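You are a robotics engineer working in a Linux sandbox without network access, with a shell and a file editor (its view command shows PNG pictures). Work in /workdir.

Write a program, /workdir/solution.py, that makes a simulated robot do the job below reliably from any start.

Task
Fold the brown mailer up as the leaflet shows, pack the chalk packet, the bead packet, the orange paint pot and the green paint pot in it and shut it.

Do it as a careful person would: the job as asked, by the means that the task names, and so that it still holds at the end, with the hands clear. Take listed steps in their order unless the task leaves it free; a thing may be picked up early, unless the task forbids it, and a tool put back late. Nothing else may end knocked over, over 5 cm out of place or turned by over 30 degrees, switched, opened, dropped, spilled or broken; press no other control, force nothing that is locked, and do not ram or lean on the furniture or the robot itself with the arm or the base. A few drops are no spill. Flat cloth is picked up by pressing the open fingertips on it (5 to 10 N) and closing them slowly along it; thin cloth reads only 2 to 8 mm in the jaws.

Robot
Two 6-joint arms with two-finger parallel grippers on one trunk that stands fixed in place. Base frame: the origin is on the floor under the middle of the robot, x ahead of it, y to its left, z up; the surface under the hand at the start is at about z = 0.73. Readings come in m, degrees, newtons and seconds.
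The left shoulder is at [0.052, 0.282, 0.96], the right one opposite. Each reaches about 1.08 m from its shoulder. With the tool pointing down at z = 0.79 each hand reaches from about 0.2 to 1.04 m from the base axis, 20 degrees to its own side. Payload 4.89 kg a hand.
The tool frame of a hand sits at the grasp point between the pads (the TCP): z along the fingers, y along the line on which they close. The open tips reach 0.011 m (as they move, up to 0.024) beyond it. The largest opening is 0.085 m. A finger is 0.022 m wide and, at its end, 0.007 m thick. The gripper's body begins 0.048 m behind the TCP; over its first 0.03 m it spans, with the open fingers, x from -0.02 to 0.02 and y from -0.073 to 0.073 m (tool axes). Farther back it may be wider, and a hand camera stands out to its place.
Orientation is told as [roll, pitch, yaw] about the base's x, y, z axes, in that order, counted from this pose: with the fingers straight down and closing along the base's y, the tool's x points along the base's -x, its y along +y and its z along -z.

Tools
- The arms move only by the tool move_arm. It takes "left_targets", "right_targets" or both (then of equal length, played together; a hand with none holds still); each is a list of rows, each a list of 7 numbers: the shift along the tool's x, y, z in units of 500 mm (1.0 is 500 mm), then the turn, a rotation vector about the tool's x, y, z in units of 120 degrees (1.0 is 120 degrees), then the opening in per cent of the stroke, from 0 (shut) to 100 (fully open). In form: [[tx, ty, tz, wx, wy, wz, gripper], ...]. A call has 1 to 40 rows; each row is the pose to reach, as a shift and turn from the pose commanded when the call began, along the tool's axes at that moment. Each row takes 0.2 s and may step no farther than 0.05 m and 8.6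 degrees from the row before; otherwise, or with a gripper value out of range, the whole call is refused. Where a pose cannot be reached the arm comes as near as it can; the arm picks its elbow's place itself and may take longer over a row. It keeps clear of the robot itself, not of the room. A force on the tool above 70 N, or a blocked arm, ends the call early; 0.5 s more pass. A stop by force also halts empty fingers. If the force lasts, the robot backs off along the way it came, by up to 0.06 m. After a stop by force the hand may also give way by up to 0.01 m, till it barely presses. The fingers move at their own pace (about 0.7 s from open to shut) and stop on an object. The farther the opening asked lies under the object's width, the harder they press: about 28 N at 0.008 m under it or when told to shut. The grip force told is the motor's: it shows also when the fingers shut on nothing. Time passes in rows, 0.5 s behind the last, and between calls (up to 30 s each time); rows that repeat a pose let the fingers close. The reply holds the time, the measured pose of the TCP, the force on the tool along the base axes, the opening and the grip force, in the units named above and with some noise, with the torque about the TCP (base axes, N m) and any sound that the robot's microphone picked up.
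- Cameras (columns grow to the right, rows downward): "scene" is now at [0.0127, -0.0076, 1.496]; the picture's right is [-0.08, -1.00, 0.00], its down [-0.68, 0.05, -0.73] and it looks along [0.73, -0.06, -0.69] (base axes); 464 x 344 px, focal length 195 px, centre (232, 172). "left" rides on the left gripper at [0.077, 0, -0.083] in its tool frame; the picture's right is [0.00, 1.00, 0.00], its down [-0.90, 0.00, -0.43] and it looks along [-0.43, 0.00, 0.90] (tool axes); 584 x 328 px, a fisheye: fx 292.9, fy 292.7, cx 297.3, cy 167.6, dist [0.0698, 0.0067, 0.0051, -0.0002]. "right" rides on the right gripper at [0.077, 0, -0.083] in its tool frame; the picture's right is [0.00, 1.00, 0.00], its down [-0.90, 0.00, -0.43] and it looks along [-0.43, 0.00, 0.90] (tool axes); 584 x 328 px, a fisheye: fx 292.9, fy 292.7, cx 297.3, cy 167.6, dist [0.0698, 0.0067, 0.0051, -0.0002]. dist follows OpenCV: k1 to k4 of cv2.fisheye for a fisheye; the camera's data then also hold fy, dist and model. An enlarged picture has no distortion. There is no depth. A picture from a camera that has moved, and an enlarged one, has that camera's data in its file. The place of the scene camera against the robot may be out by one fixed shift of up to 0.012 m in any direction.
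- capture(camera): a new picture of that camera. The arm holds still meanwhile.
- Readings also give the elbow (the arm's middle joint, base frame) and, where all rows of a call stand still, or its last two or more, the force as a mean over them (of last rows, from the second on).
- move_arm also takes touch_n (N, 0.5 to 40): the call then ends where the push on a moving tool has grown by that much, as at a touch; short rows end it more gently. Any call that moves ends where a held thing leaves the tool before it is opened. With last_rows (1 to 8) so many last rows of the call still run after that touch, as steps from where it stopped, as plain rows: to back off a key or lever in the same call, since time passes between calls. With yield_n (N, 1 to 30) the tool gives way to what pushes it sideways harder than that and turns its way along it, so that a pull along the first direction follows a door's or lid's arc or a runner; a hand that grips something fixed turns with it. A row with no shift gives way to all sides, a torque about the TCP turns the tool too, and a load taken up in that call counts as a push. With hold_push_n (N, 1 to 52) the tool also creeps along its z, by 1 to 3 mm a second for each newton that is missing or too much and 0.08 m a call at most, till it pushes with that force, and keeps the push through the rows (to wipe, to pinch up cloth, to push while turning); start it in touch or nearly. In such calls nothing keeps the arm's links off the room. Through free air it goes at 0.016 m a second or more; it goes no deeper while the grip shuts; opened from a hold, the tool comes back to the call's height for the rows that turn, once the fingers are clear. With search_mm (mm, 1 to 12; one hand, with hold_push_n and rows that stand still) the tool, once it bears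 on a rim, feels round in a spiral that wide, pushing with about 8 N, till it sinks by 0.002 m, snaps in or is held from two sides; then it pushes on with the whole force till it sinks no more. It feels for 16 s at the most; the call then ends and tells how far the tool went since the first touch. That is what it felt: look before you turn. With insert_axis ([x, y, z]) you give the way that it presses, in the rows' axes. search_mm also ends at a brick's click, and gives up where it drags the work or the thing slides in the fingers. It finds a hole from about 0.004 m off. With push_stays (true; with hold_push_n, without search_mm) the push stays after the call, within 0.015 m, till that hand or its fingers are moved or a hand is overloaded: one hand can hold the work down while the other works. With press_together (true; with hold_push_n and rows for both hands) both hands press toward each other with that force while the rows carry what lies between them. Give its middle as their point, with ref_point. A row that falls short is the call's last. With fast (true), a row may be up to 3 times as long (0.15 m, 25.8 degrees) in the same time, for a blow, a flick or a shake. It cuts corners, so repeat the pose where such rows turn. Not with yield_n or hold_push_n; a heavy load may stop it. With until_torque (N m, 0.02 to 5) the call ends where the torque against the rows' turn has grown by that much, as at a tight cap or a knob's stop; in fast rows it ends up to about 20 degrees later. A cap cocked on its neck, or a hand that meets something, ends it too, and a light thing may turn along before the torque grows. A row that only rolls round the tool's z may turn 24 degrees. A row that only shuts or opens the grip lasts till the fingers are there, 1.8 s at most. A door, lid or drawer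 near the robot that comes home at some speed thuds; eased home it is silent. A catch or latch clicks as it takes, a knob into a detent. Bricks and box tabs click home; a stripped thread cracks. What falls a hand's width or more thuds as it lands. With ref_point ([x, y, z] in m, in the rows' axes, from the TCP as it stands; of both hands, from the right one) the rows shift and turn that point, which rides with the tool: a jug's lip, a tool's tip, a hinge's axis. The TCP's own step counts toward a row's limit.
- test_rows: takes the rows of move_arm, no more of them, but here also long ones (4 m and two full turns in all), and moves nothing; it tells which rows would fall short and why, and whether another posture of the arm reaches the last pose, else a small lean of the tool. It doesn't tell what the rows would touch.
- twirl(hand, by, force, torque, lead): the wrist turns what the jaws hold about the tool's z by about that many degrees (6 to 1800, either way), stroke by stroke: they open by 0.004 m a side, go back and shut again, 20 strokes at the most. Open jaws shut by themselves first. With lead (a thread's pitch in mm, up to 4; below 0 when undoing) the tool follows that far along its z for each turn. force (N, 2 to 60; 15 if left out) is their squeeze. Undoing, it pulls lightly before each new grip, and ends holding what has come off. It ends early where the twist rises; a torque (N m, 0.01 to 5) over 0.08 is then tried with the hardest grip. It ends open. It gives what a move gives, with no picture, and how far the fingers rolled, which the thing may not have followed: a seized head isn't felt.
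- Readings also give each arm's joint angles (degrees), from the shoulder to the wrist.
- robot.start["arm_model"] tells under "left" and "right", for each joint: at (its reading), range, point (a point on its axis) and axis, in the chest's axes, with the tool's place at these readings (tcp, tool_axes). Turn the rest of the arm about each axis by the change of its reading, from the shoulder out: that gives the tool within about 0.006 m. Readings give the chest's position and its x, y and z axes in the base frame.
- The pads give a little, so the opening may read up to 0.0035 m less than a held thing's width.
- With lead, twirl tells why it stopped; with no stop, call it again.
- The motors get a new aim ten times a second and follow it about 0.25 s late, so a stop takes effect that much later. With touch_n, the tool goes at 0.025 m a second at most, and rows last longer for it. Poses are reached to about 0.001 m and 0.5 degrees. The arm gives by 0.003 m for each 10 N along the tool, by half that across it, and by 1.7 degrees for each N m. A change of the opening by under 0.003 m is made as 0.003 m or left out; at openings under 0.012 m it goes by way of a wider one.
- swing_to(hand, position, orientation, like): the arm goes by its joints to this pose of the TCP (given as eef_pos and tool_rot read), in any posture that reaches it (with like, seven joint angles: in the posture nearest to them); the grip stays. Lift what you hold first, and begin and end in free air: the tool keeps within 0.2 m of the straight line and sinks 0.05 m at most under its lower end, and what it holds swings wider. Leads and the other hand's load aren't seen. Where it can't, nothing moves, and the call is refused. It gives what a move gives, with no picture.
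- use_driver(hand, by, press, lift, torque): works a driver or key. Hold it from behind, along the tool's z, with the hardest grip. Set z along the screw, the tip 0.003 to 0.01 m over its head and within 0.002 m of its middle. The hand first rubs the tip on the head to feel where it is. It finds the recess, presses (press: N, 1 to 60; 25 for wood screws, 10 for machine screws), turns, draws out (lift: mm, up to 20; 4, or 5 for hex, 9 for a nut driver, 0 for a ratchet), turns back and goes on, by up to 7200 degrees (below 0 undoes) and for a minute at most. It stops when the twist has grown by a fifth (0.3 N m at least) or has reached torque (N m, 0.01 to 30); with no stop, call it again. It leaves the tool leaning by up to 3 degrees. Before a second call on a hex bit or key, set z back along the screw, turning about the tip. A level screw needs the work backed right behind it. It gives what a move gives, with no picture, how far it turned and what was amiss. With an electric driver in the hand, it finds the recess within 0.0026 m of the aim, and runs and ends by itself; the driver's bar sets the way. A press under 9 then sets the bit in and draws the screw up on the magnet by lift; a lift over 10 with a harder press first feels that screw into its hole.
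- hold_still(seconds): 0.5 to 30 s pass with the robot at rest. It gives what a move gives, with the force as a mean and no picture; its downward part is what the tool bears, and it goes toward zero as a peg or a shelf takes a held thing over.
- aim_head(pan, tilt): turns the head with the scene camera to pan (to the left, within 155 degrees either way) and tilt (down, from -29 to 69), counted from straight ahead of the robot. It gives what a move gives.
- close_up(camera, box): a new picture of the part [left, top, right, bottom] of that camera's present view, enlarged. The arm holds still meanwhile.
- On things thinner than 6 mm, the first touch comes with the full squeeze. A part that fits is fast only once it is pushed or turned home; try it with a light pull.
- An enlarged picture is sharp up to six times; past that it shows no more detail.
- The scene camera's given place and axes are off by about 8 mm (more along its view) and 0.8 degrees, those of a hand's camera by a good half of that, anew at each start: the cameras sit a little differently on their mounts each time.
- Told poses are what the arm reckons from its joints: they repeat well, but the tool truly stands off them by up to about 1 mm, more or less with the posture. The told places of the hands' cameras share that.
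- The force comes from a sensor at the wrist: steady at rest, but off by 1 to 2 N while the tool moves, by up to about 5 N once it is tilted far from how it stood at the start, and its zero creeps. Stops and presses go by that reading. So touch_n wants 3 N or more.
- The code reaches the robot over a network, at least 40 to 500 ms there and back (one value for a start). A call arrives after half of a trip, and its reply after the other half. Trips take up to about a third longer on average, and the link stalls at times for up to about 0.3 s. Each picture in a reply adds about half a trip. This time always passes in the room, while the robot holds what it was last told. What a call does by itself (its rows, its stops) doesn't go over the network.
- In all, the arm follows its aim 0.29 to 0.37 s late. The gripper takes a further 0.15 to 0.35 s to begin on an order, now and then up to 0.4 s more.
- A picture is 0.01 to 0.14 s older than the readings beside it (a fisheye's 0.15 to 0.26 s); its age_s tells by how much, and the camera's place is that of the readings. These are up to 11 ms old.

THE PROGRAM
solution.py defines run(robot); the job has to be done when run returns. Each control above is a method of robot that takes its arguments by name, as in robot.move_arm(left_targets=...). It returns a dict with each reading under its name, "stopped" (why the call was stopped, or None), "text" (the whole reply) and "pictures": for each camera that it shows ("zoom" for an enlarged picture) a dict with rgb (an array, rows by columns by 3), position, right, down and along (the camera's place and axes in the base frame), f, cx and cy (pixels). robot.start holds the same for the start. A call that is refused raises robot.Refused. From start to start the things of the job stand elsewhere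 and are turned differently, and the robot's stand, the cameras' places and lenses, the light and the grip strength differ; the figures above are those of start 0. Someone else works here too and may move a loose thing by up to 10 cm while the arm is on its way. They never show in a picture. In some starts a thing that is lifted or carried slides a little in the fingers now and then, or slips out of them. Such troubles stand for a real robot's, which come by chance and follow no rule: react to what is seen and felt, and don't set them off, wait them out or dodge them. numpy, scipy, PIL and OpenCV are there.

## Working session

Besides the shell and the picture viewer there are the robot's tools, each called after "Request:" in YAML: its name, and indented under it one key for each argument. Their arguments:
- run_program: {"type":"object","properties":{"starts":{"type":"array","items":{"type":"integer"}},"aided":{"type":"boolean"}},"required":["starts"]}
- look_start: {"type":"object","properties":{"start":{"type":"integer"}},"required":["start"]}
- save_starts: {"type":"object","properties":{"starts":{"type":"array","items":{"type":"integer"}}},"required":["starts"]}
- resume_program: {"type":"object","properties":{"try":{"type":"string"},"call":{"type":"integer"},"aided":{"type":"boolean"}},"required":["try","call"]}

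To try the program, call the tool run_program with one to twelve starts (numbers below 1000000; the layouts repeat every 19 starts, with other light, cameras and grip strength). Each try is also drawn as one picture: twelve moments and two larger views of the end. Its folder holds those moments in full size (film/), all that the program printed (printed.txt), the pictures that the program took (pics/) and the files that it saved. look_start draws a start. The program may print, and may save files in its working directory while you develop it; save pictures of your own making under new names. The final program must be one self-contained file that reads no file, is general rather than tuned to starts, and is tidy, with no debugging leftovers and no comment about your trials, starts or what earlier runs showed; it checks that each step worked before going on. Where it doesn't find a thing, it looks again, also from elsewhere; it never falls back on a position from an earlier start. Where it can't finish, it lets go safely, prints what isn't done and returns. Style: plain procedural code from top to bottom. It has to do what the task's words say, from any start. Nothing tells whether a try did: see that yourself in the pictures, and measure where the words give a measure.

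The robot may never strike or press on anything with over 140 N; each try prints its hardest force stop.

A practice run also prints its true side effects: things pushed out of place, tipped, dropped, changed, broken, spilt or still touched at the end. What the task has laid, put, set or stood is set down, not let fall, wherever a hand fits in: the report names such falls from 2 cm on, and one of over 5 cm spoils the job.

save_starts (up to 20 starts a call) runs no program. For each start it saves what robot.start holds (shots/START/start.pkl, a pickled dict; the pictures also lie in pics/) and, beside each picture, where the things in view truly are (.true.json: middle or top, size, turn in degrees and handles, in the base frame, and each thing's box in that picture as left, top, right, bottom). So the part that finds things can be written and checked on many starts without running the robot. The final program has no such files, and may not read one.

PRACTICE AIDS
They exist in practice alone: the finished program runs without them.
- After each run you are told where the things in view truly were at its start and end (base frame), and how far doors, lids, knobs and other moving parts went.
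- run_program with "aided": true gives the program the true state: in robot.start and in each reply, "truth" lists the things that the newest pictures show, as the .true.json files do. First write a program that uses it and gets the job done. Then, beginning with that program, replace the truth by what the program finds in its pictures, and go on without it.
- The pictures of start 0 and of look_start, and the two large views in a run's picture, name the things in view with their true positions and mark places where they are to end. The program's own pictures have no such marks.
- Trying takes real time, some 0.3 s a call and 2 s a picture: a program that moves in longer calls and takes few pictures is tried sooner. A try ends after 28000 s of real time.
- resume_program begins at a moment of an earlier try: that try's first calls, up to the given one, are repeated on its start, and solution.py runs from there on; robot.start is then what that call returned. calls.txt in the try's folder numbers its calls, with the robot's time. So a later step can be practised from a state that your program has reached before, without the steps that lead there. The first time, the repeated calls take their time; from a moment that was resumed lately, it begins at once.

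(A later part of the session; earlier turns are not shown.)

```bash
cd /workdir; cat dev/lib.py
```

```text
import re, numpy as np, cv2, json, pickle, time
from scipy.spatial.transform import Rotation as Rot
np.set_printoptions(precision=4, suppress=True, linewidth=200)
R0 = np.diag([-1., 1., -1.])
S = {}
def A(*a): return np.array(a, float)
def unit(v): v=np.asarray(v,float); return v/np.linalg.norm(v)
def rv(v): return Rot.from_rotvec(np.radians(np.asarray(v,float))).as_matrix()
def Rx(a): return rv([a,0,0])
def Ry(a): return rv([0,a,0])
def Rz(a): return rv([0,0,a])
def rpy(r): return Rot.from_euler('xyz', r, degrees=True).as_matrix() @ R0
def to_rpy(R): return Rot.from_matrix(R @ R0).as_euler('xyz', degrees=True)
def meas(h, r=None):
    r = r or S['r']
    return np.array(r[h+'_eef_pos'],float), rpy(r[h+'_tool_rot'])
def force(h): return np.array(S['r'][h+'_wrist_force'],float)
def init(robot, grip=None):
    S['robot']=robot; S['r']=robot.start; S['n']=0
    for h in ('left','right'):
        p,R=meas(h); S[h]=(p,R,min(100,robot.start[h+'_gripper_width']/0.085*100) if grip is None else grip[h])
def sync(h):
    p,R=meas(h); S[h]=(p,R,S[h][2])
def interp(a,b,t):
    w=Rot.from_matrix(a[1].T@b[1]).as_rotvec()
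    return (a[0]+(b[0]-a[0])*t, a[1]@Rot.from_rotvec(w*t).as_matrix(), a[2]+(b[2]-a[2])*t)
def nsteps(a,b,v,w):
    return int(max(1,np.ceil(np.linalg.norm(b[0]-a[0])/(v*0.2)-1e-6),np.ceil(np.degrees(Rot.from_matrix(a[1].T@b[1]).magnitude())/(w*0.2)-1e-6)))
def go(left=None,right=None,v=0.15,w=40,hold=0,**kw):
    """left/right: lists of waypoints (p,R,g); None entries keep"""
    ways={h:(W if isinstance(W,list) else [W]) for h,W in (('left',left),('right',right)) if W is not None}
    n=max(len(W) for W in ways.values())
    cur={h:S[h] for h in ways}; rows={h:[] for h in ways}
    for i in range(n):
        nxt={}
        for h,W in ways.items():
            t=W[i] if i<len(W) else cur[h]
            nxt[h]=tuple(cur[h][k] if t[k] is None else t[k] for k in range(3))
        m=max(nsteps(cur[h],nxt[h],v,w) for h in ways)
        for h in ways: rows[h]+=[interp(cur[h],nxt[h],(k+1)/m) for k in range(m)]
        cur=nxt
    for h in ways: rows[h]+=[rows[h][-1]]*hold
    return play(rows,**kw)
def play(rows,**kw):
    n=len(next(iter(rows.values())))
    for i in range(0,n,40):
        args={}; S0=dict(S)
        for h,W in rows.items():
            p0,Q,_=S[h]
            args[h+'_targets']=[[*(Q.T@(p-p0)/0.5).tolist(),*(np.degrees(Rot.from_matrix(Q.T@R).as_rotvec())/120).tolist(),float(np.clip(g,0,100))] for p,R,g in W[i:i+40]]
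        r=S['robot'].move_arm(**args,**kw); S['r']=r; S['n']+=1
        for h,W in rows.items(): S[h]=W[i:i+40][-1]
        odd={k:v for k,v in r.items() if not k.startswith(('left_','right_','chest','head','truth','pictures','text','time','stopped')) and 'allow a turn' not in k and 'stops so far' not in k}
        if r['stopped'] and 'as much as was asked' not in r['stopped']: print('   !!STOP',r['stopped'])
        if odd:
            print('   !!',odd)
            if any('out of reach' in k for k in odd) and not S.get('lenient'): raise SystemError('short')
        for h in rows:
            if 'hold_push_n' in kw or any(k.startswith(h+' hand out') for k in odd): sync(h)
            elif r['stopped']:
                m=re.search(r'row (\d+)',r['stopped'])
                if m and 'line' in r['stopped']:
                    k=int(m.group(1)); W=[S0[h]]+rows[h][i:i+40]; a,b=W[k-1],W[k]; d=b[0]-a[0]
                    t=float((meas(h)[0]-a[0])@d/max(d@d,1e-12)); S[h]=interp(a,b,min(t,1.))
                else: sync(h)
        keep()
        if r['stopped']: break
    return r
def call(name,**kw):
    r=getattr(S['robot'],name)(**kw); S['n']+=1
    if 'left_eef_pos' in r: S['r']=r
    keep()
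    return r
def st(tag=''):
    r=S['r']; o=f"[{S['n']}] {tag} t={r['time']:.1f}"
    for h in ('left','right'):
        p,R=meas(h); q=toL(p) if 'M' in S else p
        o+=f" | {h[0].upper()} {np.round(q*1000,1)} e={np.round((p-S[h][0])*1000,1)} F={force(h)} w={r[h+'_gripper_width']*1000:.1f}"
    if r['stopped']: o+=' STOP '+str(r['stopped'])[:70]
    for k in r:
        if 'sound' in k and r[k]: o+=f' {k}={r[k]}'
    print(o)
def things(r): 
    t=r.get('truth') or []
    if isinstance(t,dict): t=t.get('things',t)
    return {x['name']:x for x in t}
def setM(c,yaw):
    S['M']=(A(c[0],c[1],0.73),Rz(yaw))
def toW(q): return S['M'][0]+S['M'][1]@np.asarray(q,float)
def toL(p): return S['M'][1].T@(np.asarray(p,float)-S['M'][0])

AB={'front wall':'F','back wall':'B','lid':'Lid','left front ear':'lfe','right front ear':'rfe','left back ear':'lbe','right back ear':'rbe','left outer wall':'LO','left wall top':'LT','left inner wall':'LI','right outer wall':'RO','right wall top':'RT','right inner wall':'RI','left lid wing':'lw','right lid wing':'rw'}
def angles(r=None):
    T=things(r or S['r']); o=' '.join(f"{AB.get(n[13:],n[13:])}={t['now']:.0f}" for n,t in sorted(T.items()) if 'now' in t)
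    if 'brown mailer' in T:
        m=T['brown mailer']; o+=f" @{np.round(toL(m['centre'])*1000)} y{m['yaw']} t{m['tilt']}"
    return o
def L(x,y,z): return toW(A(x,y,z)/1000)
def LR(R): return S['M'][1]@R@R0
def snap(cam='scene',tag=''):
    r=call('capture',camera=cam); print('    pic',cam,tag,angles(r)); return r
def zoom(c=None,half=0.2,tag=''):
    cam=S.get('scene') or S['robot'].start['pictures'].get('scene')
    d=(L(20,0,50) if c is None else c)-cam['position']; z=d@cam['along']
    u=cam['cx']+cam['f']*(d@cam['right'])/z; v=cam['cy']+cam['f']*(d@cam['down'])/z; k=cam['f']*half/z
    r=call('close_up',camera='scene',box=[int(u-k),int(v-k*.74),int(u+k),int(v+k*.74)]); print('    zoom',tag,angles(r)); return r
def tipz(g):
    return np.interp(g,[0,25,50,75,100],[24,23.8,21.8,17.6,11])/1000
def tip(q,R,g,side=0,dy=0.):
    """pose that puts the inner bottom edge of finger `side` (+1: tool +y) at local q (mm)"""
    return (L(*q)-R@A(0,side*(g*0.000425+dy/1000),tipz(g)),R,g)
def tipat(h,side=0):
    p,R=meas(h); g=S[h][2]
    return toL(p+R@A(0,side*g*0.000425,tipz(g)))*1000
def ang(*names):
    T=things(S['r']); inv={v:k for k,v in AB.items()}
    return ' '.join(f"{n}={T.get('brown mailer '+inv.get(n,n),{}).get('now')}" for n in names)
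def cs(a): return np.cos(np.radians(a)),np.sin(np.radians(a))
def tq(h): return np.array(S['r'][h+'_wrist_torque'],float)
def now(n): 
    inv={v:k for k,v in AB.items()}
    return things(S['r']).get('brown mailer '+inv.get(n,n),{}).get('now')

def keep():
    with open('state.pkl','ab') as f: pickle.dump({k:v for k,v in S.items() if k not in('robot','r')},f)
def resume(robot,run,n):
    import glob
    S['robot']=robot; S['r']=robot.start
    with open(glob.glob(f'/workdir/runs/{run}*/state.pkl')[0],'rb') as f:
        while True:
            d=pickle.load(f)
            if d['n']==n: S.update(d); break
    keep()
def begin(robot):
    init(robot); S['scene']={k:v for k,v in robot.start['pictures']['scene'].items() if k!='rgb'}
    m=things(robot.start)['brown mailer']; setM(m['centre'],m['yaw']+90)
def reM():
    T=things(S['r']); m=T['brown mailer']; setM(m['centre'],m['yaw']+90)

def ori(cam,lean=0,to=0):
    """camera toward azimuth cam, hand leaning by lean toward azimuth to (blank frame)"""
    c,s=cs(to); return LR(rv(A(-s,c,0)*lean)@Rz(cam-180))
def truthM():
    r=S['r']
    if 'brown mailer' not in things(r): r=call('capture',camera='scene')
    T=things(r)
    if 'brown mailer' not in T: print('no truth'); return
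    m=T['brown mailer']; old=S['M']; setM(m['centre'],m['yaw']+90)
    d=old[1].T@(S['M'][0]-old[0]); print('   M moved',np.round(d[:2]*1000),np.round(Rot.from_matrix(old[1].T@S['M'][1]).as_rotvec()[2]*57.3,1),'tilt',m['tilt'])
def up(h,z,g=None):
    p,R,g0=S[h]; return (A(p[0],p[1],max(p[2],0.73+z/1000)),R,g0 if g is None else g)
def park(h,g=None):
    s=1 if h=='left' else -1
    return [up(h,150,g),(A(0.55,s*0.45,0.98),R0,g)]
def pin(h,x,y,R,n=24):
    go(**{h:[tip((x,y,60),R,0),tip((x,y,12),R,0)]},v=0.2)
    go(**{h:tip((x,y,-5),R,0)},touch_n=5); z=tipat(h)[2]
    p,_,_=tip((x,y,z-n/2),R,0)
    go(**{h:(p-A(0.004*n/24,0,0),R,0)},v=0.03,hold=2); print('   pin',h,round(z,1),force(h))
def unpin(h,z=60):
    p,R,g=S[h]; m=meas(h)[0]
    go(**{h:[(m+A(0,0,0.004),R,g)]},v=0.04); go(**{h:(m+A(0,0,z/1000),R,g)})
def shift(h,c,yaw,cam=90,at=(0,90),via=None,n=6):
    R=ori(cam)
    go(**{h:[tip((*at,100),R,100),tip((*at,12),R,100)]},v=0.25,w=43)
    go(**{h:tip((*at,-5),R,100)},touch_n=4); z=tipat(h)[2]
    W=[tip((*at,z-n),R,100)]
    for cc,yy in (via or [])+[(c,yaw)]:
        setM(cc,yy); W.append(tip((*at,z-n),ori(cam),100))
    go(**{h:W},v=0.08,w=30); print('   drag',z,force(h),tq(h))
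    go(**{h:tip((*at,100),ori(cam),100)}); truthM()
def scoop(h,e,az,r,cam,end=50):
    """lift the edge at point e (mm) whose outward direction is azimuth az, hinge r inside"""
    R=ori(cam,3,az); o=A(*cs(az),0); side=1 if (S['M'][1].T@R[:,1])@o>0 else -1
    def P(d,z): return tip(A(*e,z)-o*d,R,100,side)
    go(**{h:[P(-9,60),P(-9,10)]},v=0.2); go(**{h:P(-9,-5)},touch_n=4); z=tipat(h,side)[2]
    return P,z
def scoop2(h,P,z,r,end=50,d=5):
    go(**{h:[P(d,z-.3),P(d,z+4),P(d-5,z+3),P(d-5,z-.5),P(d+.5,z-.5)]},v=0.015,hold=2); f0=force(h)
    go(**{h:[P(d+.5+r*(1-cs(b)[0]),z-.3+(r-2)*cs(b)[1]) for b in np.linspace(0,end,11)]},v=0.05,hold=1); print('   scoop z',round(z,1),f0,force(h),angles())
def onwall(hinge,az,th,r,R,half=7,g=0):
    """shut tip touching the outer face of a panel hinged at `hinge`, flat direction az, folded by th"""
    o=A(*cs(az),0); c,s=cs(th); u=o*c+A(0,0,s); n=o*s-A(0,0,c); Q=S['M'][1].T@R
    d=1.35+7*abs(Q[:,1]@n)+10*abs(Q[:,0]@n)
    return tip(A(*hinge,1.35)+u*r+n*d,R,g)
def yawM(): return np.degrees(np.arctan2(S['M'][1][1,0],S['M'][1][0,0]))
def carry(h,way,lift=2,v=0.08):
    """held flap: move blank frame through way=[(c,yaw)]"""
    p,R,g=S[h]; q=toL(p); Q=S['M'][1].T@R; W=[(p+A(0,0,lift/1000),R,g)]
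    for c,y in way:
        setM(c,y); W.append((toW(q)+A(0,0,lift/1000),S['M'][1]@Q,g))
    W.append((toW(q),S['M'][1]@Q,g))
    go(**{h:W},v=v,w=25,hold=2); print('   carried',force(h),tq(h),S['r'][h+'_gripper_width'])
def width(h): return S['r'][h+'_gripper_width']*1000
HAND={1:'left',-1:'right'}
def ear(s,e,bmax=135,hold=5,z=22,lean=7):
    """s side, e=-1 front/+1 back"""
    h=HAND[s]; hx=e*(59+z*np.tan(np.radians(lean)))
    def on(b,r=38,off=0):
        az=90+e*np.interp(b,[0,60,135],[-10,0,40]); R=ori(s*az,40,s*az); Q=S['M'][1].T@R
        c,sn=cs(b); u=A(-e*sn,s*c,0); n=A(e*c,s*sn,0)
        d=1.35+7*abs(Q[:,1]@n)+10*abs(Q[:,0]@n)+off
        return tip(A(hx,s*87,z)+u*r+n*d,R,0)
    go(**{h:[on(-5,120,15),on(-10,38,10)]},v=0.15)
    go(**{h:[on(b) for b in np.linspace(0,bmax,10)]},v=0.06,hold=int(hold*5)); print('  ear',s,e,force(h),angles())
    go(**{h:[on(b) for b in np.linspace(bmax,60,6)]+[on(60,60,40)]},v=0.1,hold=1); print('   free',angles(),S['n'])
    return on
def pinbase(s,n=16,y=30):
    R=ori(90*s,25,90*s); h=HAND[s]
    go(**{h:tip((-8,s*(y+45),110),R,0)},v=0.2); go(**{h:tip((-8,s*(y+20),60),R,0)},v=0.2)
    pin(h,-8,s*y,R,n)
def grip_edge(h,e,az,cam,r):
    """after scoop2: close on the flap, upright over its hinge"""
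    R=ori(cam); q=A(*e)-A(*cs(az))*r
    go(**{h:[tip((*q,45),R,g) for g in (100,80,60,40,20)]+[tip((*q,38),R,10),tip((*q,38),R,0)]},v=0.015,hold=4); print('grip',width(h),force(h),angles())
def side_up(s):
    h=HAND[s]; R=ori(180)
    go(**{h:tip((0,s*230,100),R,100)},v=0.2)
    P,z=scoop(h,(0,s*226),90*s,64,180)
    repin(HAND[-s])
    scoop2(h,P,z,64,50,d=4)
    grip_edge(h,(0,s*226),90*s,180,66)
    assert width(h)>1.5
    def arc(b): c,sn=cs(b); return tip((0,s*(90.5+69*c),38+69*sn+np.interp(b,[0,90],[0,0])),R,0)
    for b in (30,60,88):
        go(**{h:[arc(b-20),arc(b-10),arc(b)]},v=0.06,hold=2); print(b,angles(),force(h))
    go(**{h:[arc(b) for b in (80,70,60,55)]},v=0.08); p,_,_=S[h]; q=toL(p)*1000
    go(**{h:[(p,R,60)]},hold=2); go(**{h:[(L(0,q[1]+s*20,q[2]+60),R,60)]},v=0.15); print('free',angles(),S['n'])
def fork(s,y,z,lean,w):
    return tip((0,s*y,z),ori(180,lean,90*s),w/0.85,-s)
def repin(h,n=24):
    sync(h); p,R,g=S[h]; f=force(h)[2]
    go(**{h:(p-A(0.004*n/24,0,(n-f)/2100),R,g)},v=0.03,hold=2); print('   repin',f,force(h))
def lid_up(x0=0):
    R=ori(90); x=236
    grip_edge('left',(297.5,0),0,90,62); assert width('left')>1.5
    def arc(b): c,s=cs(b); return tip((59+174.5*c,0,38+174.5*s),R,0)
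    go(left=[arc(b) for b in range(10,106,5)],v=0.1,hold=5); print(angles())
    go(left=[arc(b) for b in (90,80,70,60,55)],v=0.1); p,_,_=S['left']; q=toL(p)*1000
    go(left=[(p,R,70)],hold=2); go(left=[(L(q[0]+20,0,q[2]+60),R,70),(L(260,0,q[2]+60),R,0)],v=0.15); print('free',angles(),S['n'])
def ear(s,e,bmax=135,hold=5,z=13,r=42):
    h=HAND[s]; hx=e*59
    def on(b,r=r,off=0):
        if e>0: az=90+np.interp(b,[0,60,135],[-10,0,40]); R=ori(s*az,40,s*az)
        else: az=180-max(b,0); R=ori(s*az,14,s*az)
        Q=S['M'][1].T@R
        c,sn=cs(b); u=A(-e*sn,s*c,0); n=A(e*c,s*sn,0)
        d=1.35+7*abs(Q[:,1]@n)+10*abs(Q[:,0]@n)+off
        return tip(A(hx,s*87,z if e>0 else z-4)+u*r+n*d,R,0)
    if e>0: go(**{h:[on(0,130,55),on(0,r-5,55)]},v=0.15)
    else: W=on(0,r-5,55); go(**{h:[(W[0]+A(0,0,0.08),W[1],0),W]},v=0.15)
    go(**{h:[on(b) for b in np.linspace(0,bmax,10)]},v=0.06,hold=int(hold*5)); print('  ear',s,e,force(h),angles())
    W=on(70,r,25)
    go(**{h:[on(b) for b in np.linspace(bmax,70,6)]+[W,on(70,r+10,70) if e>0 else (W[0]+A(0,0,0.08),W[1],0)]},v=0.1,hold=1); print('   free',angles(),S['n'])
def extra(): return [l for l in S['r']['text'].split('\n') if not l.startswith(('left','right','chest','head','time','force stops'))]
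def A5(s=1): 
    n='l' if s>0 else 'r'; N=n.upper()
    return ' '.join(x for x in ang('F','B',n+'fe',n+'be',N+'O',N+'T',N+'I').split() if 'None' not in x)
def snd(): return [l for l in extra() if 'stops so far' not in l]
def press_to(h,n,v=0.02):
    p,R,g=S[h]; f=force(h)[2]; d=n-f
    go(**{h:(p-A(0.004*d/24,0,d/2200),R,g)},v=v,hold=3)
def ear(s,e,bmax=148,hold=5,z=13,r=42):
    h=HAND[s]; hx=e*59
    def on(b,r=r,off=0):
        if e>0: az=90+np.interp(b,[0,60,135],[-10,0,40]); R=ori(s*az,40,s*az)
        else: az=180-max(b,0); R=ori(s*az,14,s*az)
        Q=S['M'][1].T@R
        c,sn=cs(b); u=A(-e*sn,s*c,0); n=A(e*c,s*sn,0)
        d=1.35+7*abs(Q[:,1]@n)+10*abs(Q[:,0]@n)+off
        return tip(A(hx,s*87,z if e>0 else z-4)+u*r+n*d,R,0)
    if e>0: go(**{h:[on(0,130,55),on(0,r-5,55)]},v=0.15)
    else: W=on(0,r-5,55); go(**{h:[(W[0]+A(0,0,0.08),W[1],0),W]},v=0.15)
    go(**{h:[on(b) for b in np.linspace(0,bmax,10)]},v=0.06,hold=int(hold*5)); print('  ear',s,e,force(h),A5(s))
    if e>0: out=[on(b) for b in np.linspace(bmax,75,6)]+[on(75,r,25),on(75,r+10,70)]
    else: W=on(100,r-6); out=[on(b) for b in np.linspace(bmax,110,4)]+[W,(W[0]-W[1][:,2]*0.09,W[1],0)]
    go(**{h:out},v=0.1,hold=1); print('   free',A5(s),S['n'])
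def roll(s):
    h=HAND[s]; o=HAND[-s]
    def F(w,y=88): return tip((-24,s*y,22),ori(180,18,180),w/.85)
    go(**{h:[tip((0,s*260,130),ori(180,25,90*s),60),fork(s,215,75,50,55),fork(s,185,75,50,55)]},v=0.15)
    go(**{h:[fork(s,*k) for k in [(150,95,50,55),(115,107,50,55),(85,108,50,55),(58,99,50,55),(48,72.5,30,52),(53,48,10,41),(68,38,0,25),(78,36,0,15)]]},v=0.06,hold=2); print('fork',A5(s),force(h),width(h),S['n'])
    go(**{h:F(14)},v=0.05,hold=1); go(**{h:F(6)},hold=6); print(A5(s),force(h),width(h),snd(),S['n'],angles()[-30:])
    R=ori(180,43,-88*s)
    def P(z,n=0): p,_,_=tip((20,s*95,z+5),R,0); return (p-A(0.004*n/24,0,0),R,0)
    unpin(o,80); go(**{o:[tip((20,-s*10,110),R,0),P(85),P(72)]},v=0.15)
    go(**{o:P(46,35)},v=0.03,hold=5); print('press',A5(s),force(h),force(o),tipat(o).round(1),snd(),S['n'])
    for w in (9.4,3,9.4,3,9.4):
        r=go(**{h:F(w)},hold=15); print(w,A5(s),force(h),force(o),round(width(h),1),snd(),S['n'])
        if 'click' in r.get('heard',''): break
    go(**{o:[P(85),tip((20,-s*30,110),R,0)]},v=0.06); go(**{h:F(30)},hold=5); print(A5(s),snd(),S['n'])
    go(**{h:tip((-45,s*88,100),ori(180,18,180),30/.85)})
def pack(name,x,y,cam,w0,wobj,across):
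    """across: world azimuth of closing axis"""
    h='right'; T=S['goods'][name]; c=A(*T['centre']); g=w0/.85
    az=(across+90-213+90)%180+213-90; R=Rz(az-180)@R0; zt=0.734+0.006+tipz(wobj/.85)
    go(right=[up(h,130),(A(c[0],c[1],0.88),R,g)],v=0.25); go(right=(A(c[0],c[1],zt),R,g),v=0.12)
    go(right=(None,None,(wobj-8)/.85),hold=6); print('  got',name,width(h),force(h))
    Q=ori(cam); p=L(x,y,0)
    go(right=[(A(c[0],c[1],0.87),R,None),(A(p[0],p[1],0.87),Q,None),(A(p[0],p[1],zt+0.006),Q,None)],v=0.2,hold=1); print('  over',width(h),force(h))
    go(right=(A(p[0],p[1],zt-0.002),Q,None),v=0.02,hold=2); print('  down',force(h))
    go(right=(None,None,(wobj+5)/.85),hold=4); go(right=(A(p[0],p[1],0.87),Q,None),v=0.12); print('  put',S['n'],snd())
def pack(name,x,y,wobj,lean=0):
    h='right'; T=S['goods'][name]; c=A(*T['centre']); g=(wobj+22)/.85; dz=9
    az=(T['yaw']+90-200+90)%180+200-90 if 'packet' in name else 200
    R=Rz(az-180)@R0; zt=0.734+dz/1000+tipz(wobj/.85)
    go(right=[up(h,150),(A(c[0],c[1],0.88),R,g)],v=0.25); sync(h); go(right=(A(c[0],c[1],zt),R,g),v=0.12)
    go(right=(None,None,(wobj-8)/.85),hold=6); print('  got',name,width(h),force(h))
    s=np.sign(y); Q=ori(180,lean,-90*s); co,si=cs(lean)
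    q=A(x,y,2.7)+A(0,-s*20,0)*(lean>0)+A(0,s*co,si)*20*(lean>0)+A(0,-s*si,co)*dz
    def P(d,g=None): p,_,_=tip(q,Q,wobj/.85); return (p-Q[:,2]*d/1000,Q,g)
    go(right=[(A(c[0],c[1],0.87),R,None),P(105),P(6)],v=0.2,hold=1); print('  over',width(h),force(h))
    go(right=P(0),v=0.02,hold=2); print('  down',force(h))
    go(right=P(0,(wobj+6)/.85),hold=4); go(right=[P(20)],v=0.04); go(right=P(105),v=0.15); print('  put',S['n'],snd())
HL=A(59,0,66.6)
def un(th): c,s=cs(th); return A(-s,0,c),A(-c,0,-s)
def axes(x,z): return S['M'][1]@np.c_[x,np.cross(z,x),z]
def LA(): return ang('Lid','tuck flap','lw','rw','F','B')+' '+angles()[-32:]
def tuckpose(th,ph,r=32,w=0,s=1):
    u=un(th)[0]; t=un(th+ph)[0]
    return tip(HL+113*u+r*t,axes(A(0,s,0),-t),w/.85)
def wingpose(s,th,be,w=0,back=0,psi=24,a=74,b=37):
    u,n=un(th); c,si=cs(be); d=A(0,s*c,0)+n*si; cp,sp=cs(psi); z=-(u*cp+d*sp)
    return tip(HL+a*u+A(0,s*80,0)+b*d-z*back,axes(d*cp-u*sp,z),w/.85)
def touchpose(q,n,R,off=0):
    Q=S['M'][1].T@R
    return tip(q+n*(1.35+7*abs(Q[:,1]@n)+10*abs(Q[:,0]@n)+off),R,0)
def onlid(th,a=58,off=0,y=10):
    u,n=un(th); return touchpose(HL+a*u+A(0,y,0),-n,ori(180,20,90),off)
def ontuck(th,ph,r,off=0,y=0):
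    t,n=un(th+ph); return touchpose(HL+113*un(th)[0]+r*t+A(0,y,0),-n,ori(270,55,180),off)
```

```bash
cd /workdir; for f in e4 e5 e6 e7 e8; do echo "#### $f"; cat dev/$f.py; done; cat dev/mk.sh
```

```text
#### e4
def run(robot):
    begin(robot)
    go(left=tip((10,-5,60),ori(90,30,90),0))
    P,z=scoop('right',(-124.3,-35),180,65,-90)
    pin('left',10,-5,ori(90,30,90))
    scoop2('right',P,z,65,48)
    if now('F')<10: return
    R=ori(-90)
    go(right=[tip((-59,-35,44),R,g) for g in (100,80,60,40,20)]+[tip((-59,-35,38),R,10),tip((-59,-35,38),R,0)],v=0.01,hold=4); print('grip',width('right'),force('right'),tq('right'),angles())
    unpin('left'); go(left=park('left'),v=0.25); print(force('right'),tq('right'),angles())
    carry("right",[((0.68,0.19),45),((0.68,0.17),90)]); truthM()
    R=ori(-90)
    go(right=[tip((-59,-35,38),R,10),tip((-75,-35,38),R,80),tip((-75,-35,100),R,80)],v=0.05); truthM(); print(angles(),S['n'])
    R=ori(90,25,180); H=(-59,35)
    go(right=[tip((-150,35,100),ori(180),0),tip((-150,35,100),R,0),tip((-130,35,30),R,0)],v=0.2)
    pin('left',25,35,ori(0,40,0),16)
    def on(b): return onwall(H,180,b,np.interp(b,[20,70],[58,50]),R)
    go(right=[on(b) for b in range(40,91,10)],v=0.08); print(ang('F'),force('right'))
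    for a,t in ((128,0),(128,20),(145,0),(155,0),(165,0),(175,0)):
        r=go(right=[on(b) for b in np.linspace(85,a,8)],v=0.06,hold=3); print(a,ang('F','lfe','rfe'),force('right'),tipat('right'),force('left'),S['n'])
        if r['stopped']: break
        if t: call('hold_still',seconds=t); print('  held',ang('F'),force('right'))
        f=force('right')
        go(right=[on(b) for b in np.linspace(a,60,8)],v=0.08,hold=3); print('   free',angles(),S['n'])
        if np.linalg.norm(f)>28: break
    zoom(L(0,0,30),0.2)
#### e5
def run(robot):
    resume(robot,'019',32); truthM()
    R=ori(90,25,180); go(right=tip((-110,35,110),R,0))
    unpin('left')
    go(left=[tip((150,0,100),ori(45,20,0),0),tip((300,0,60),ori(90,3,0),100)],right=[tip((-110,0,110),ori(135,20,180),0),tip((-35,0,100),ori(180,15,180),0)],v=0.2)
    P,z=scoop('left',(297.5,0),0,60,90)
    go(right=tip((-22,0,60),ori(180,15,180),0)); pin('right',-10,0,ori(180,15,180))
    scoop2('left',P,z,60,50,d=4)
    lid_up()
    R=ori(0,50,0)
    go(left=[tip((270,0,120),ori(45,25,0),0),tip((240,0,42),R,0),tip((115,0,38),R,0)],v=0.2)
    R=ori(0,40,0)
    def on(b): return onwall((58,0),0,b,52,R)
    go(left=[on(b) for b in np.linspace(50,140,10)],v=0.06,hold=2); print(angles(),force('left'),force('right'),S['n'])
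    unpin('right',10); go(right=[tip((-25,0,70),ori(180,25,180),0),tip((-45,0,80),ori(180,35,180),0)],v=0.08); print(angles(),force('left'))
    for a in (150,160,170,178):
        go(left=[on(a-5),on(a)],v=0.04,hold=3); print(a,angles(),force('left'),S['n'])
        if now('B')>157: break
    zoom(L(0,0,60),0.25)
    call('hold_still',seconds=10)
    go(left=[on(b) for b in np.linspace(a,75,8)]+[tip((200,0,50),R,0),tip((270,0,60),R,0)],v=0.06,hold=3); print('   free',angles(),S['n'])
    truthM()
    go(left=[tip((300,0,230),ori(45,20,0),0),(A(0.55,0.5,1.0),R0,0)],right=[tip((-70,-35,100),ori(135,20,180),30),tip((-63,-35,100),ori(90),50)],v=0.25)
    R=ori(90)
    go(right=[tip((-59,-35,38),R,50),tip((-59,-35,38),R,0)],hold=5); print(width('right'),angles())
    carry('right',[((0.68,0.21),45),((0.68,0.19),0)])
    R=ori(90)
    go(right=[tip((-59,-35,38),R,50)],hold=3); go(right=[tip((-59,-35,110),R,50)]); truthM(); print(angles(),S['n'])
    go(right=[tip((-59,-75,110),ori(180),0)],v=0.2)
    pinbase(-1)
    go(left=tip((60,280,120),ori(100,40,100),0),v=0.25)
    ear(1,1); go(left=tip((-60,200,100),ori(135,30,120),0))
    ear(1,-1); zoom(L(0,0,40),0.2)
#### e6
def run(robot):
    resume(robot,'037',167); s=-1; h='right'; o='left'
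    def F(w,y=88): return tip((-24,s*y,22),ori(180,18,180),w/.85)
    go(**{h:F(9.4)},hold=5)
    for n in (22,28,34,40):
        press_to(o,n); r=S['r']; print(n,A5(s),force(h),force(o),round(width(h),1),snd(),S['n'])
        if 'click' in r.get('heard',''): break
        r=go(**{h:F(6)},hold=8); print('  ',A5(s),snd())
        if 'click' in r.get('heard',''): break
        r=go(**{h:F(9.4)},hold=8); print('  ',A5(s),snd())
        if 'click' in r.get('heard',''): break
    else: return
    unpin(o,30); go(left=[tip((20,30,110),S[o][1],0),(A(0.55,0.5,1.0),R0,0)],v=0.2)
    go(**{h:F(30)},hold=5); print(A5(s),snd(),S['n'])
    go(**{h:[tip((-45,s*88,100),ori(180,18,180),30/.85),(A(0.5,-0.4,1.0),R0,50)]},v=0.25)
    r=call('capture',camera='scene'); truthM()
    S['goods']=things(zoom(A(0.78,-0.24,0.74),0.2))
    pack('orange paint pot',-30,0,35); pack('green paint pot',22,0,35)
    pack('chalk packet',0,48,40,18); pack('bead packet',0,-48,40,18)
    go(right=(A(0.5,-0.3,1.0),R0,50),v=0.25); zoom(L(0,0,40),0.2); print(S['n'])
#### e7
def run(robot):
    resume(robot,'038',213); truthM(); zoom(L(40,0,110),0.24); print(LA())
    go(left=[tip((124,0,270),ori(90),80)],v=0.25); sync('left')
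    go(left=tip((124,0,205),ori(90),80),v=0.1); go(left=[tuckpose(-25,25,32,30),tuckpose(-25,25,32,0)],v=0.04,hold=6); print('pinch',width('left'),force('left'),LA(),S['n'])
    for a,b in ((25,45),(45,70),(70,100)):
        go(left=[tuckpose(-25-(p-25)/15,p) for p in np.linspace(a,b,4)],v=0.06,w=30,hold=2); print(b,force('left'),LA())
    call('hold_still',seconds=3)
    go(left=[tuckpose(-20-(p-55)/4.5,p) for p in np.linspace(100,55,5)],v=0.06,w=30,hold=1); print(force('left'),LA())
    go(left=tuckpose(-20,55,32,40),hold=4); go(left=tuckpose(-20,55,110,40)); print('free',LA(),S['n'])
    truthM(); th=now('Lid')
    def W(*a,**k): return dict(left=wingpose(1,*a,**k),right=wingpose(-1,*a,**k))
    def Ws(lst): return dict(left=[wingpose(1,*a) for a in lst],right=[wingpose(-1,*a) for a in lst])
    go(left=tip((0,160,290),ori(90),50),right=tip((0,-160,290),ori(270),50),v=0.25)
    go(**Ws([(th,0,50,110),(th,0,50,60)]),v=0.2); sync('left'); sync('right')
    go(**W(th,0,50,0),v=0.08); go(**W(th,0,0,0),hold=6); print('pinch',width('left'),width('right'),force('left'),force('right'),LA(),S['n'])
    for lst in ([(th,15),(th,30),(th,45)],[(th*.8,60),(th*.6,75),(th*.5,92)],[(0,92),(10,92)],[(20,92),(28,92)]):
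        go(**Ws(lst),v=0.05,w=25,hold=2); print(lst[-1],width('left'),width('right'),force('left'),force('right'),LA(),S['n'])
    zoom(L(0,0,80),0.2)
#### e8
def run(robot):
    resume(robot,'042',242)
    go(right=[ontuck(50,p,45) for p in np.linspace(90,124,5)],v=0.04,hold=2); print(force('left'),force('right'),LA(),S['n'])
    for t,p,r in ((56,124,42),(62,123,37),(68,120,30),(74,114,22)):
        go(left=onlid(t),right=ontuck(t,p,r),v=0.03,hold=2); print(t,p,force('left'),force('right'),LA(),S['n'])
        if force('left')[2]>20: return
    go(right=ontuck(74,114,22,40),v=0.08); print('R off',force('left'),LA(),S['n'])
    for t in (80,85,90,93,96,99):
        go(left=onlid(t),v=0.03,hold=2); print(t,force('left'),LA(),snd(),S['n'])
        if force('left')[2]>20: break
    call('hold_still',seconds=5)
    go(left=onlid(90,58,60),right=(A(0.5,-0.3,1.0),R0,0),v=0.15,hold=3); print('free',LA(),S['n'])
    call('hold_still',seconds=10); zoom(L(0,0,60),0.2)
#!/bin/bash
cd /workdir/dev; cat lib.py "$@" > ../solution.py
```

```bash
cd /workdir; cat dev/geo.py; echo ------; cat dev/g2.py; echo -----; cat dev/vis.py; ls runs | tail -5; ls runs/043_start17 runs/043_start17/*/ | head -60
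```

```text
# clearance model (mm, blank frame)
import numpy as np, cv2
from scipy.spatial import cKDTree
from scipy.spatial.transform import Rotation as Rot
R0=np.diag([-1.,1.,-1.])
def A(*a): return np.array(a,float)
def rv(v): return Rot.from_rotvec(np.radians(np.asarray(v,float))).as_matrix()
def cs(a): return np.cos(np.radians(a)),np.sin(np.radians(a))
def ori(cam,lean=0,to=0):
    c,s=cs(to); return rv(A(-s,c,0)*lean)@rv([0,0,cam-180])@R0
def tipz(w): return np.interp(w/0.85,[0,25,50,75,100],[24,23.8,21.8,17.6,11])
def box(x,y,z,d=4):
    g=[np.linspace(a,b,max(2,int(abs(b-a)/d)+1)) for a,b in (x,y,z)]
    P=np.stack(np.meshgrid(*g,indexing='ij'),-1); m=np.ones(P.shape[:3],bool); m[1:-1,1:-1,1:-1]=False
    return P[m]
def cyl(r,z0,z1,d=5):
    a=np.linspace(0,2*np.pi,int(2*np.pi*r/d),endpoint=False)
    return np.vstack([np.c_[rr*np.cos(a),rr*np.sin(a),a*0+z] for z in np.arange(z0,z1+.1,d) for rr in ([r] if z>z0 else [r,r*.7,r*.4])])*A(1,1,-1)
_c={}
def hand(w=0):
    """points in tool frame (TCP origin), and whether they belong to the fingertip (first 30 mm)"""
    if w in _c: return _c[w]
    t=tipz(w); P=[]
    for s in (1,-1):
        for d in np.arange(0,112,3.):
            out=np.interp(d,[0,6,36,46,87,100,112],[w/2+7,w/2+13,w/2+13,w/2+33,63+w*.15,60+w*.1,38])
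            inn=np.interp(d,[0,37,45,88,90],[w/2,w/2,w/2+5,7,0]); hx=np.interp(d,[0,36,42,90,112],[11,11,19.5,20,30])
            P.append(box((-hx,hx),(s*inn,s*out),(t-d,t-d))) 
    P+=[cyl(37.5,90,140),cyl(45,140,260),box((60,90),(-20,20),(-80,-118)),box((30,60),(-10,10),(-105,-120)),box((-53,-30),(-12,12),(-84,-124))]
    P=np.unique(np.vstack(P),axis=0); _c[w]=P; return P
def place(q,R,w=0,side=0,skip=0):
    P=hand(w); t=tipz(w); P=P[P[:,2]<=t-skip+1e-6]
    return (P-A(0,side*w/2,t))@R.T+A(*q)
def poly(pts,d=4):
    pts=np.array(pts,float); lo=pts.min(0); hi=pts.max(0)
    G=np.stack(np.meshgrid(np.arange(lo[0],hi[0],d),np.arange(lo[1],hi[1],d)),-1).reshape(-1,2)
    G=G[[cv2.pointPolygonTest(pts.astype(np.float32),tuple(map(float,g)),False)>=0 for g in G]]
    E=[a+(b-a)*t for a,b in zip(pts,np.roll(pts,1,0)) for t in np.linspace(0,1,int(np.linalg.norm(b-a)/2)+2)]
    G=np.vstack([G,E]); return np.c_[G,np.full(len(G),1.35)]
def rect(x0,x1,y0,y1): return poly([(x0,y0),(x1,y0),(x1,y1),(x0,y1)])
FL={'F':rect(-124.3,-59,-88,88),'B':rect(59,124.3,-88,88),'Lid':rect(124.3,237,-80,80),'tuck':poly([(237,-75),(276,-75),(291,-68),(297.5,-53),(297.5,53),(291,68),(276,75),(237,75)]),
 'e':poly([(62,87),(122.5,87),(120.5,117.5),(106,142.5),(62,142.5)]),'w':poly([(126.5,80),(232.5,80),(213,135.3),(176,135.3),(153,122),(140,110)]),
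 'O':rect(-60.7,60.7,90.7,155.8),'T':rect(-57,57,155.8,162.7),'I':rect(-55,55,162.7,227),'base':rect(-59,59,-90.7,90.7)}
def fold(P,pt,ax,a):
    o=A(*pt,1.35); return (P-o)@rv(A(*ax)*a).T+o
def mailer(**a):
    g=lambda k,d=90: a.get(k,d); M={'base':FL['base']}
    fB=lambda P: fold(P,(59,0),(0,-1,0),g('B')); fF=lambda P: fold(P,(-59,0),(0,1,0),g('F')); fL=lambda P: fB(fold(P,(124.3,0),(0,-1,0),g('Lid',-22)))
    M['F']=fF(FL['F']); M['B']=fB(FL['B']); M['Lid']=fL(FL['Lid']); M['tuck']=fL(fold(FL['tuck'],(237,0),(0,-1,0),g('tuck',0)))
    for s,n in ((1,'l'),(-1,'r')):
        m=A(1,s,1); N=n.upper()
        M[n+'fe']=fF(fold(FL['e'],(0,87),(1,0,0),g(n+'fe'))*A(-1,s,1)); M[n+'be']=fB(fold(FL['e'],(0,87),(1,0,0),g(n+'be'))*m)
        M[n+'w']=fL(fold(FL['w'],(0,80),(1,0,0),g(n+'w',0))*m)
        fO=lambda P: fold(P,(0,90.7),(1,0,0),g(N+'O')); fT=lambda P: fO(fold(P,(0,155.8),(1,0,0),g(N+'T')))
        M[N+'O']=fO(FL['O'])*m; M[N+'T']=fT(FL['T'])*m; M[N+'I']=fT(fold(FL['I'],(0,162.7),(1,0,0),g(N+'I')))*m
    return M
def dist(P,Q): return min(99,cKDTree(Q).query(P,distance_upper_bound=99)[0].min())
def near(P,M,lim=12):
    T=cKDTree(P); o={k:round(float(T.query(v,distance_upper_bound=60)[0].min())-1.35,1) for k,v in M.items()}
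    o['table']=round(float(P[:,2].min()),1)
    return {k:v for k,v in o.items() if v<lim}
def draw(M,hands,out,views=((0,2),(1,2),(1,0)),k=1.3,lim=((-200,260),(-230,230),(-10,300))):
    ims=[]
    for i,j in views:
        im=np.full((int(460*k),int((lim[i][1]-lim[i][0])*k),3),255,np.uint8)
        for P,c in [(np.vstack(list(M.values())),(40,110,170))]+list(zip(hands,[(255,0,0),(0,150,0),(0,0,255),(200,0,200)]*5)):
            u=((P[:,i]-lim[i][0])*k).astype(int); v=(im.shape[0]-1-(P[:,j]-lim[j][0])*k).astype(int)
            if i==1: u=im.shape[1]-1-u
            ok=(u>=0)&(v>=0)&(u<im.shape[1])&(v<im.shape[0]); im[v[ok],u[ok]]=c
        ims.append(im)
    cv2.imwrite(out,np.hstack(ims))
import pickle
AM=pickle.load(open('/workdir/shots/17/start.pkl','rb'))['arm_model']
def fk(h,q):
    m=AM[h]; R=np.eye(3); t=np.zeros(3); pts=[];axs=[]
    for i in range(7):
        p=A(*m['point'][i]); a=A(*m['axis'][i]); pts.append(R@p+t); axs.append(R@a)
        Q=rv(a*(q[i]-m['at'][i])); t=R@(p-Q@p)+t; R=R@Q
    o=A(0,0,0.96); return R@A(*m['tcp'])+t+o,R@np.array(m['tool_axes']).T,np.array(pts)+o,np.array(axs)
def ik(h,p,R,q=None):
    q=np.array(AM[h]['at'] if q is None else q,float)
    for it in range(200):
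        p0,Q,P,X=fk(h,q); e=np.r_[p-p0,0.3*Rot.from_matrix(R@Q.T).as_rotvec()]
        if np.linalg.norm(e)<1e-4: break
        e*=min(1,0.05/np.linalg.norm(e)); J=np.vstack([np.cross(X,p0-P).T,0.3*X.T])
        q+=np.degrees(J.T@np.linalg.solve(J@J.T+1e-5*np.eye(6),e))
    return q,np.linalg.norm(p-p0)
def tube(a,b,r,d=12):
    a=A(*a);b=A(*b);u=(b-a)/np.linalg.norm(b-a); v=np.cross(u,[0.3,0.5,0.8]); v/=np.linalg.norm(v); w=np.cross(u,v)
    t=np.linspace(0,2*np.pi,int(2*np.pi*r/d),endpoint=False); C=np.outer(np.cos(t),v)*r+np.outer(np.sin(t),w)*r
    return np.vstack([a+(b-a)*s+C for s in np.linspace(0,1,int(np.linalg.norm(b-a)/d)+2)]+[a+C*.5,b+C*.5])
def arm(h,q,R,w=0,side=0,c=(0.68,0.19),yaw=0):
    """arm points in the blank frame for tip q"""
    Z=rv([0,0,yaw]); o=A(*c,0.73); p=o+Z@(A(*q)-R@A(0,side*w/2,tipz(w)))/1000
    j,e=ik(h,p,Z@R); _,Q,P,X=fk(h,j); P=(P-o)@Z*1000; X=X@Z
    w3=(p-o)@Z*1000-R[:,2]*242; w2=w3-X[5]*((w3-P[5])@X[5]); w1=w2-X[4]*((w2-P[4])@X[4])
    el=P[3]-X[4]*((P[3]-w1)@X[4]); u=(w2-w1)/np.linalg.norm(w2-w1); v=(w3-w2)/np.linalg.norm(w3-w2)
    return np.vstack([tube(el,w1,42),tube(w1-u*60,w2,44),tube(w2-v*60,w3,42),tube(w3-R[:,2]*60,w3+R[:,2]*90,42)]),np.round(j[[0,1,3,4,5,6]]).astype(int),round(e*1000)
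------
from geo import *
import itertools
def clear(P,trees): return {k:round(float(t.query(P,distance_upper_bound=40)[0].min())-1.35,1) for k,t in trees.items()}
def best(e,b):
    me,ot=('lfe','lbe') if e<0 else ('lbe','lfe')
    M=mailer(Lid=-21,LO=0,LT=0,LI=0,RO=0,RT=0,RI=0,**{me:b,ot:90}); T={k:cKDTree(M[k]) for k in ('F','B',ot,'Lid','lw')}; own=cKDTree(M[me])
    c,sn=cs(b); u=A(-e*sn,c,0); n=A(e*c,sn,0); an=np.degrees(np.arctan2(n[1],n[0])); out=[]
    for r,dc,lean,dl in itertools.product((30,44),(-60,-30,0,30,60),(8,16,25,35,45),(-90,-60,-30,0,30,60,90)):
        R=ori(an+dc,lean,an+dl); d=1.35+7*abs(R[:,1]@n)+10*abs(R[:,0]@n)
        P=place(A(e*59,87,11)+u*r+n*d,R,0,skip=30); P=P[P[:,2]<260][::2]
        o=clear(P,T); o['own']=round(float(own.query(P,distance_upper_bound=40)[0].min())+3,1); k=min(o,key=o.get)
        out.append((o[k],k,r,'cam',round(an+dc),'lean',lean,round(an+dl)))
    print(e,b,sorted(out,reverse=True)[:3])
for e in (-1,1):
    for b in (105,120,135,152): best(e,b)
-----
import numpy as np, cv2, json, glob, sys
from PIL import Image
def load(path):
    c=json.load(open(path.replace('.png','.json'))); c={k:(np.array(v) if isinstance(v,list) else v) for k,v in c.items()}
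    c['rgb']=np.array(Image.open(path).convert('RGB')); return c
def project(c,P):
    d=np.asarray(P,float)-c['position']; x,y,z=d@c['right'],d@c['down'],d@c['along']
    if c.get('model')=='fisheye':
        r=np.hypot(x,y)+1e-12; th=np.arctan2(r,z); k=c['dist']; t2=th*th
        s=th*(1+t2*(k[0]+t2*(k[1]+t2*(k[2]+t2*k[3]))))/r
        return np.stack([c['cx']+c['f']*x*s,c['cy']+c['fy']*y*s],-1)
    z=np.maximum(z,1e-6)
    return np.stack([c['cx']+c['f']*x/z,c['cy']+c['f']*y/z],-1)
def rect(c,o,ex,ey,w,h,res):
    u,v=np.meshgrid(np.arange(w),np.arange(h)); P=o+u[...,None]*res*np.array(ex)+v[...,None]*res*np.array(ey)
    m=project(c,P).astype(np.float32)-0.5
    ok=(m[...,0]>=0)&(m[...,1]>=0)&(m[...,0]<c['rgb'].shape[1]-1)&(m[...,1]<c['rgb'].shape[0]-1)
    return cv2.remap(c['rgb'],m[...,0],m[...,1],cv2.INTER_CUBIC),ok
def grid(im,x0,y0,sx,sy,step=10):
    # x0,y0 mm at pixel 0; sx, sy mm per px
    im=im.copy(); H,W=im.shape[:2]; ov=im.copy()
    for x in range(-500,501,step):
        u=int(round((x-x0)/sx))
        if 0<=u<W:
            cv2.line(ov,(u,0),(u,H),(255,0,0) if x%50==0 else (0,0,255),1)
            if x%(2*step)==0: cv2.putText(im,str(x),(u-10,12),0,0.4,(255,255,0)); cv2.putText(ov,str(x),(u-10,12),0,0.4,(255,255,0))
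        v=int(round((x-y0)/sy))
        if 0<=v<H:
            cv2.line(ov,(0,v),(W,v),(255,0,0) if x%50==0 else (0,0,255),1)
            if x%(2*step)==0: cv2.putText(im,str(x),(0,v+4),0,0.4,(255,255,0)); cv2.putText(ov,str(x),(0,v+4),0,0.4,(255,255,0))
    return cv2.addWeighted(im,0.8,ov,0.2,0)
def montage(paths,cols,out,scale=1.0,flip=False):
    ims=[Image.open(p).convert('RGB') if isinstance(p,str) else Image.fromarray(p) for p in paths]
    ims=[i.resize((int(i.width*scale),int(i.height*scale)),Image.LANCZOS) for i in ims]
    w=max(i.width for i in ims);h=max(i.height for i in ims)
    M=Image.new('RGB',(w*cols,h*((len(ims)+cols-1)//cols)))
    for k,i in enumerate(ims): M.paste(i,((k%cols)*w,(k//cols)*h))
    M.save(out)
039_start17
040_start17
041_start17
042_start17
043_start17
runs/043_start17:
calls.txt
film
film.png
pics
printed.txt
solution.py
state.pkl

runs/043_start17/film/:
00_619s.png
01_619s.png
02_653s.png
03_653s.png
04_653s.png
05_653s.png
06_690s.png
07_690s.png
08_690s.png
09_690s.png
10_701s.png
11_701s.png

runs/043_start17/pics/:
316_zoom.json
316_zoom.png
```

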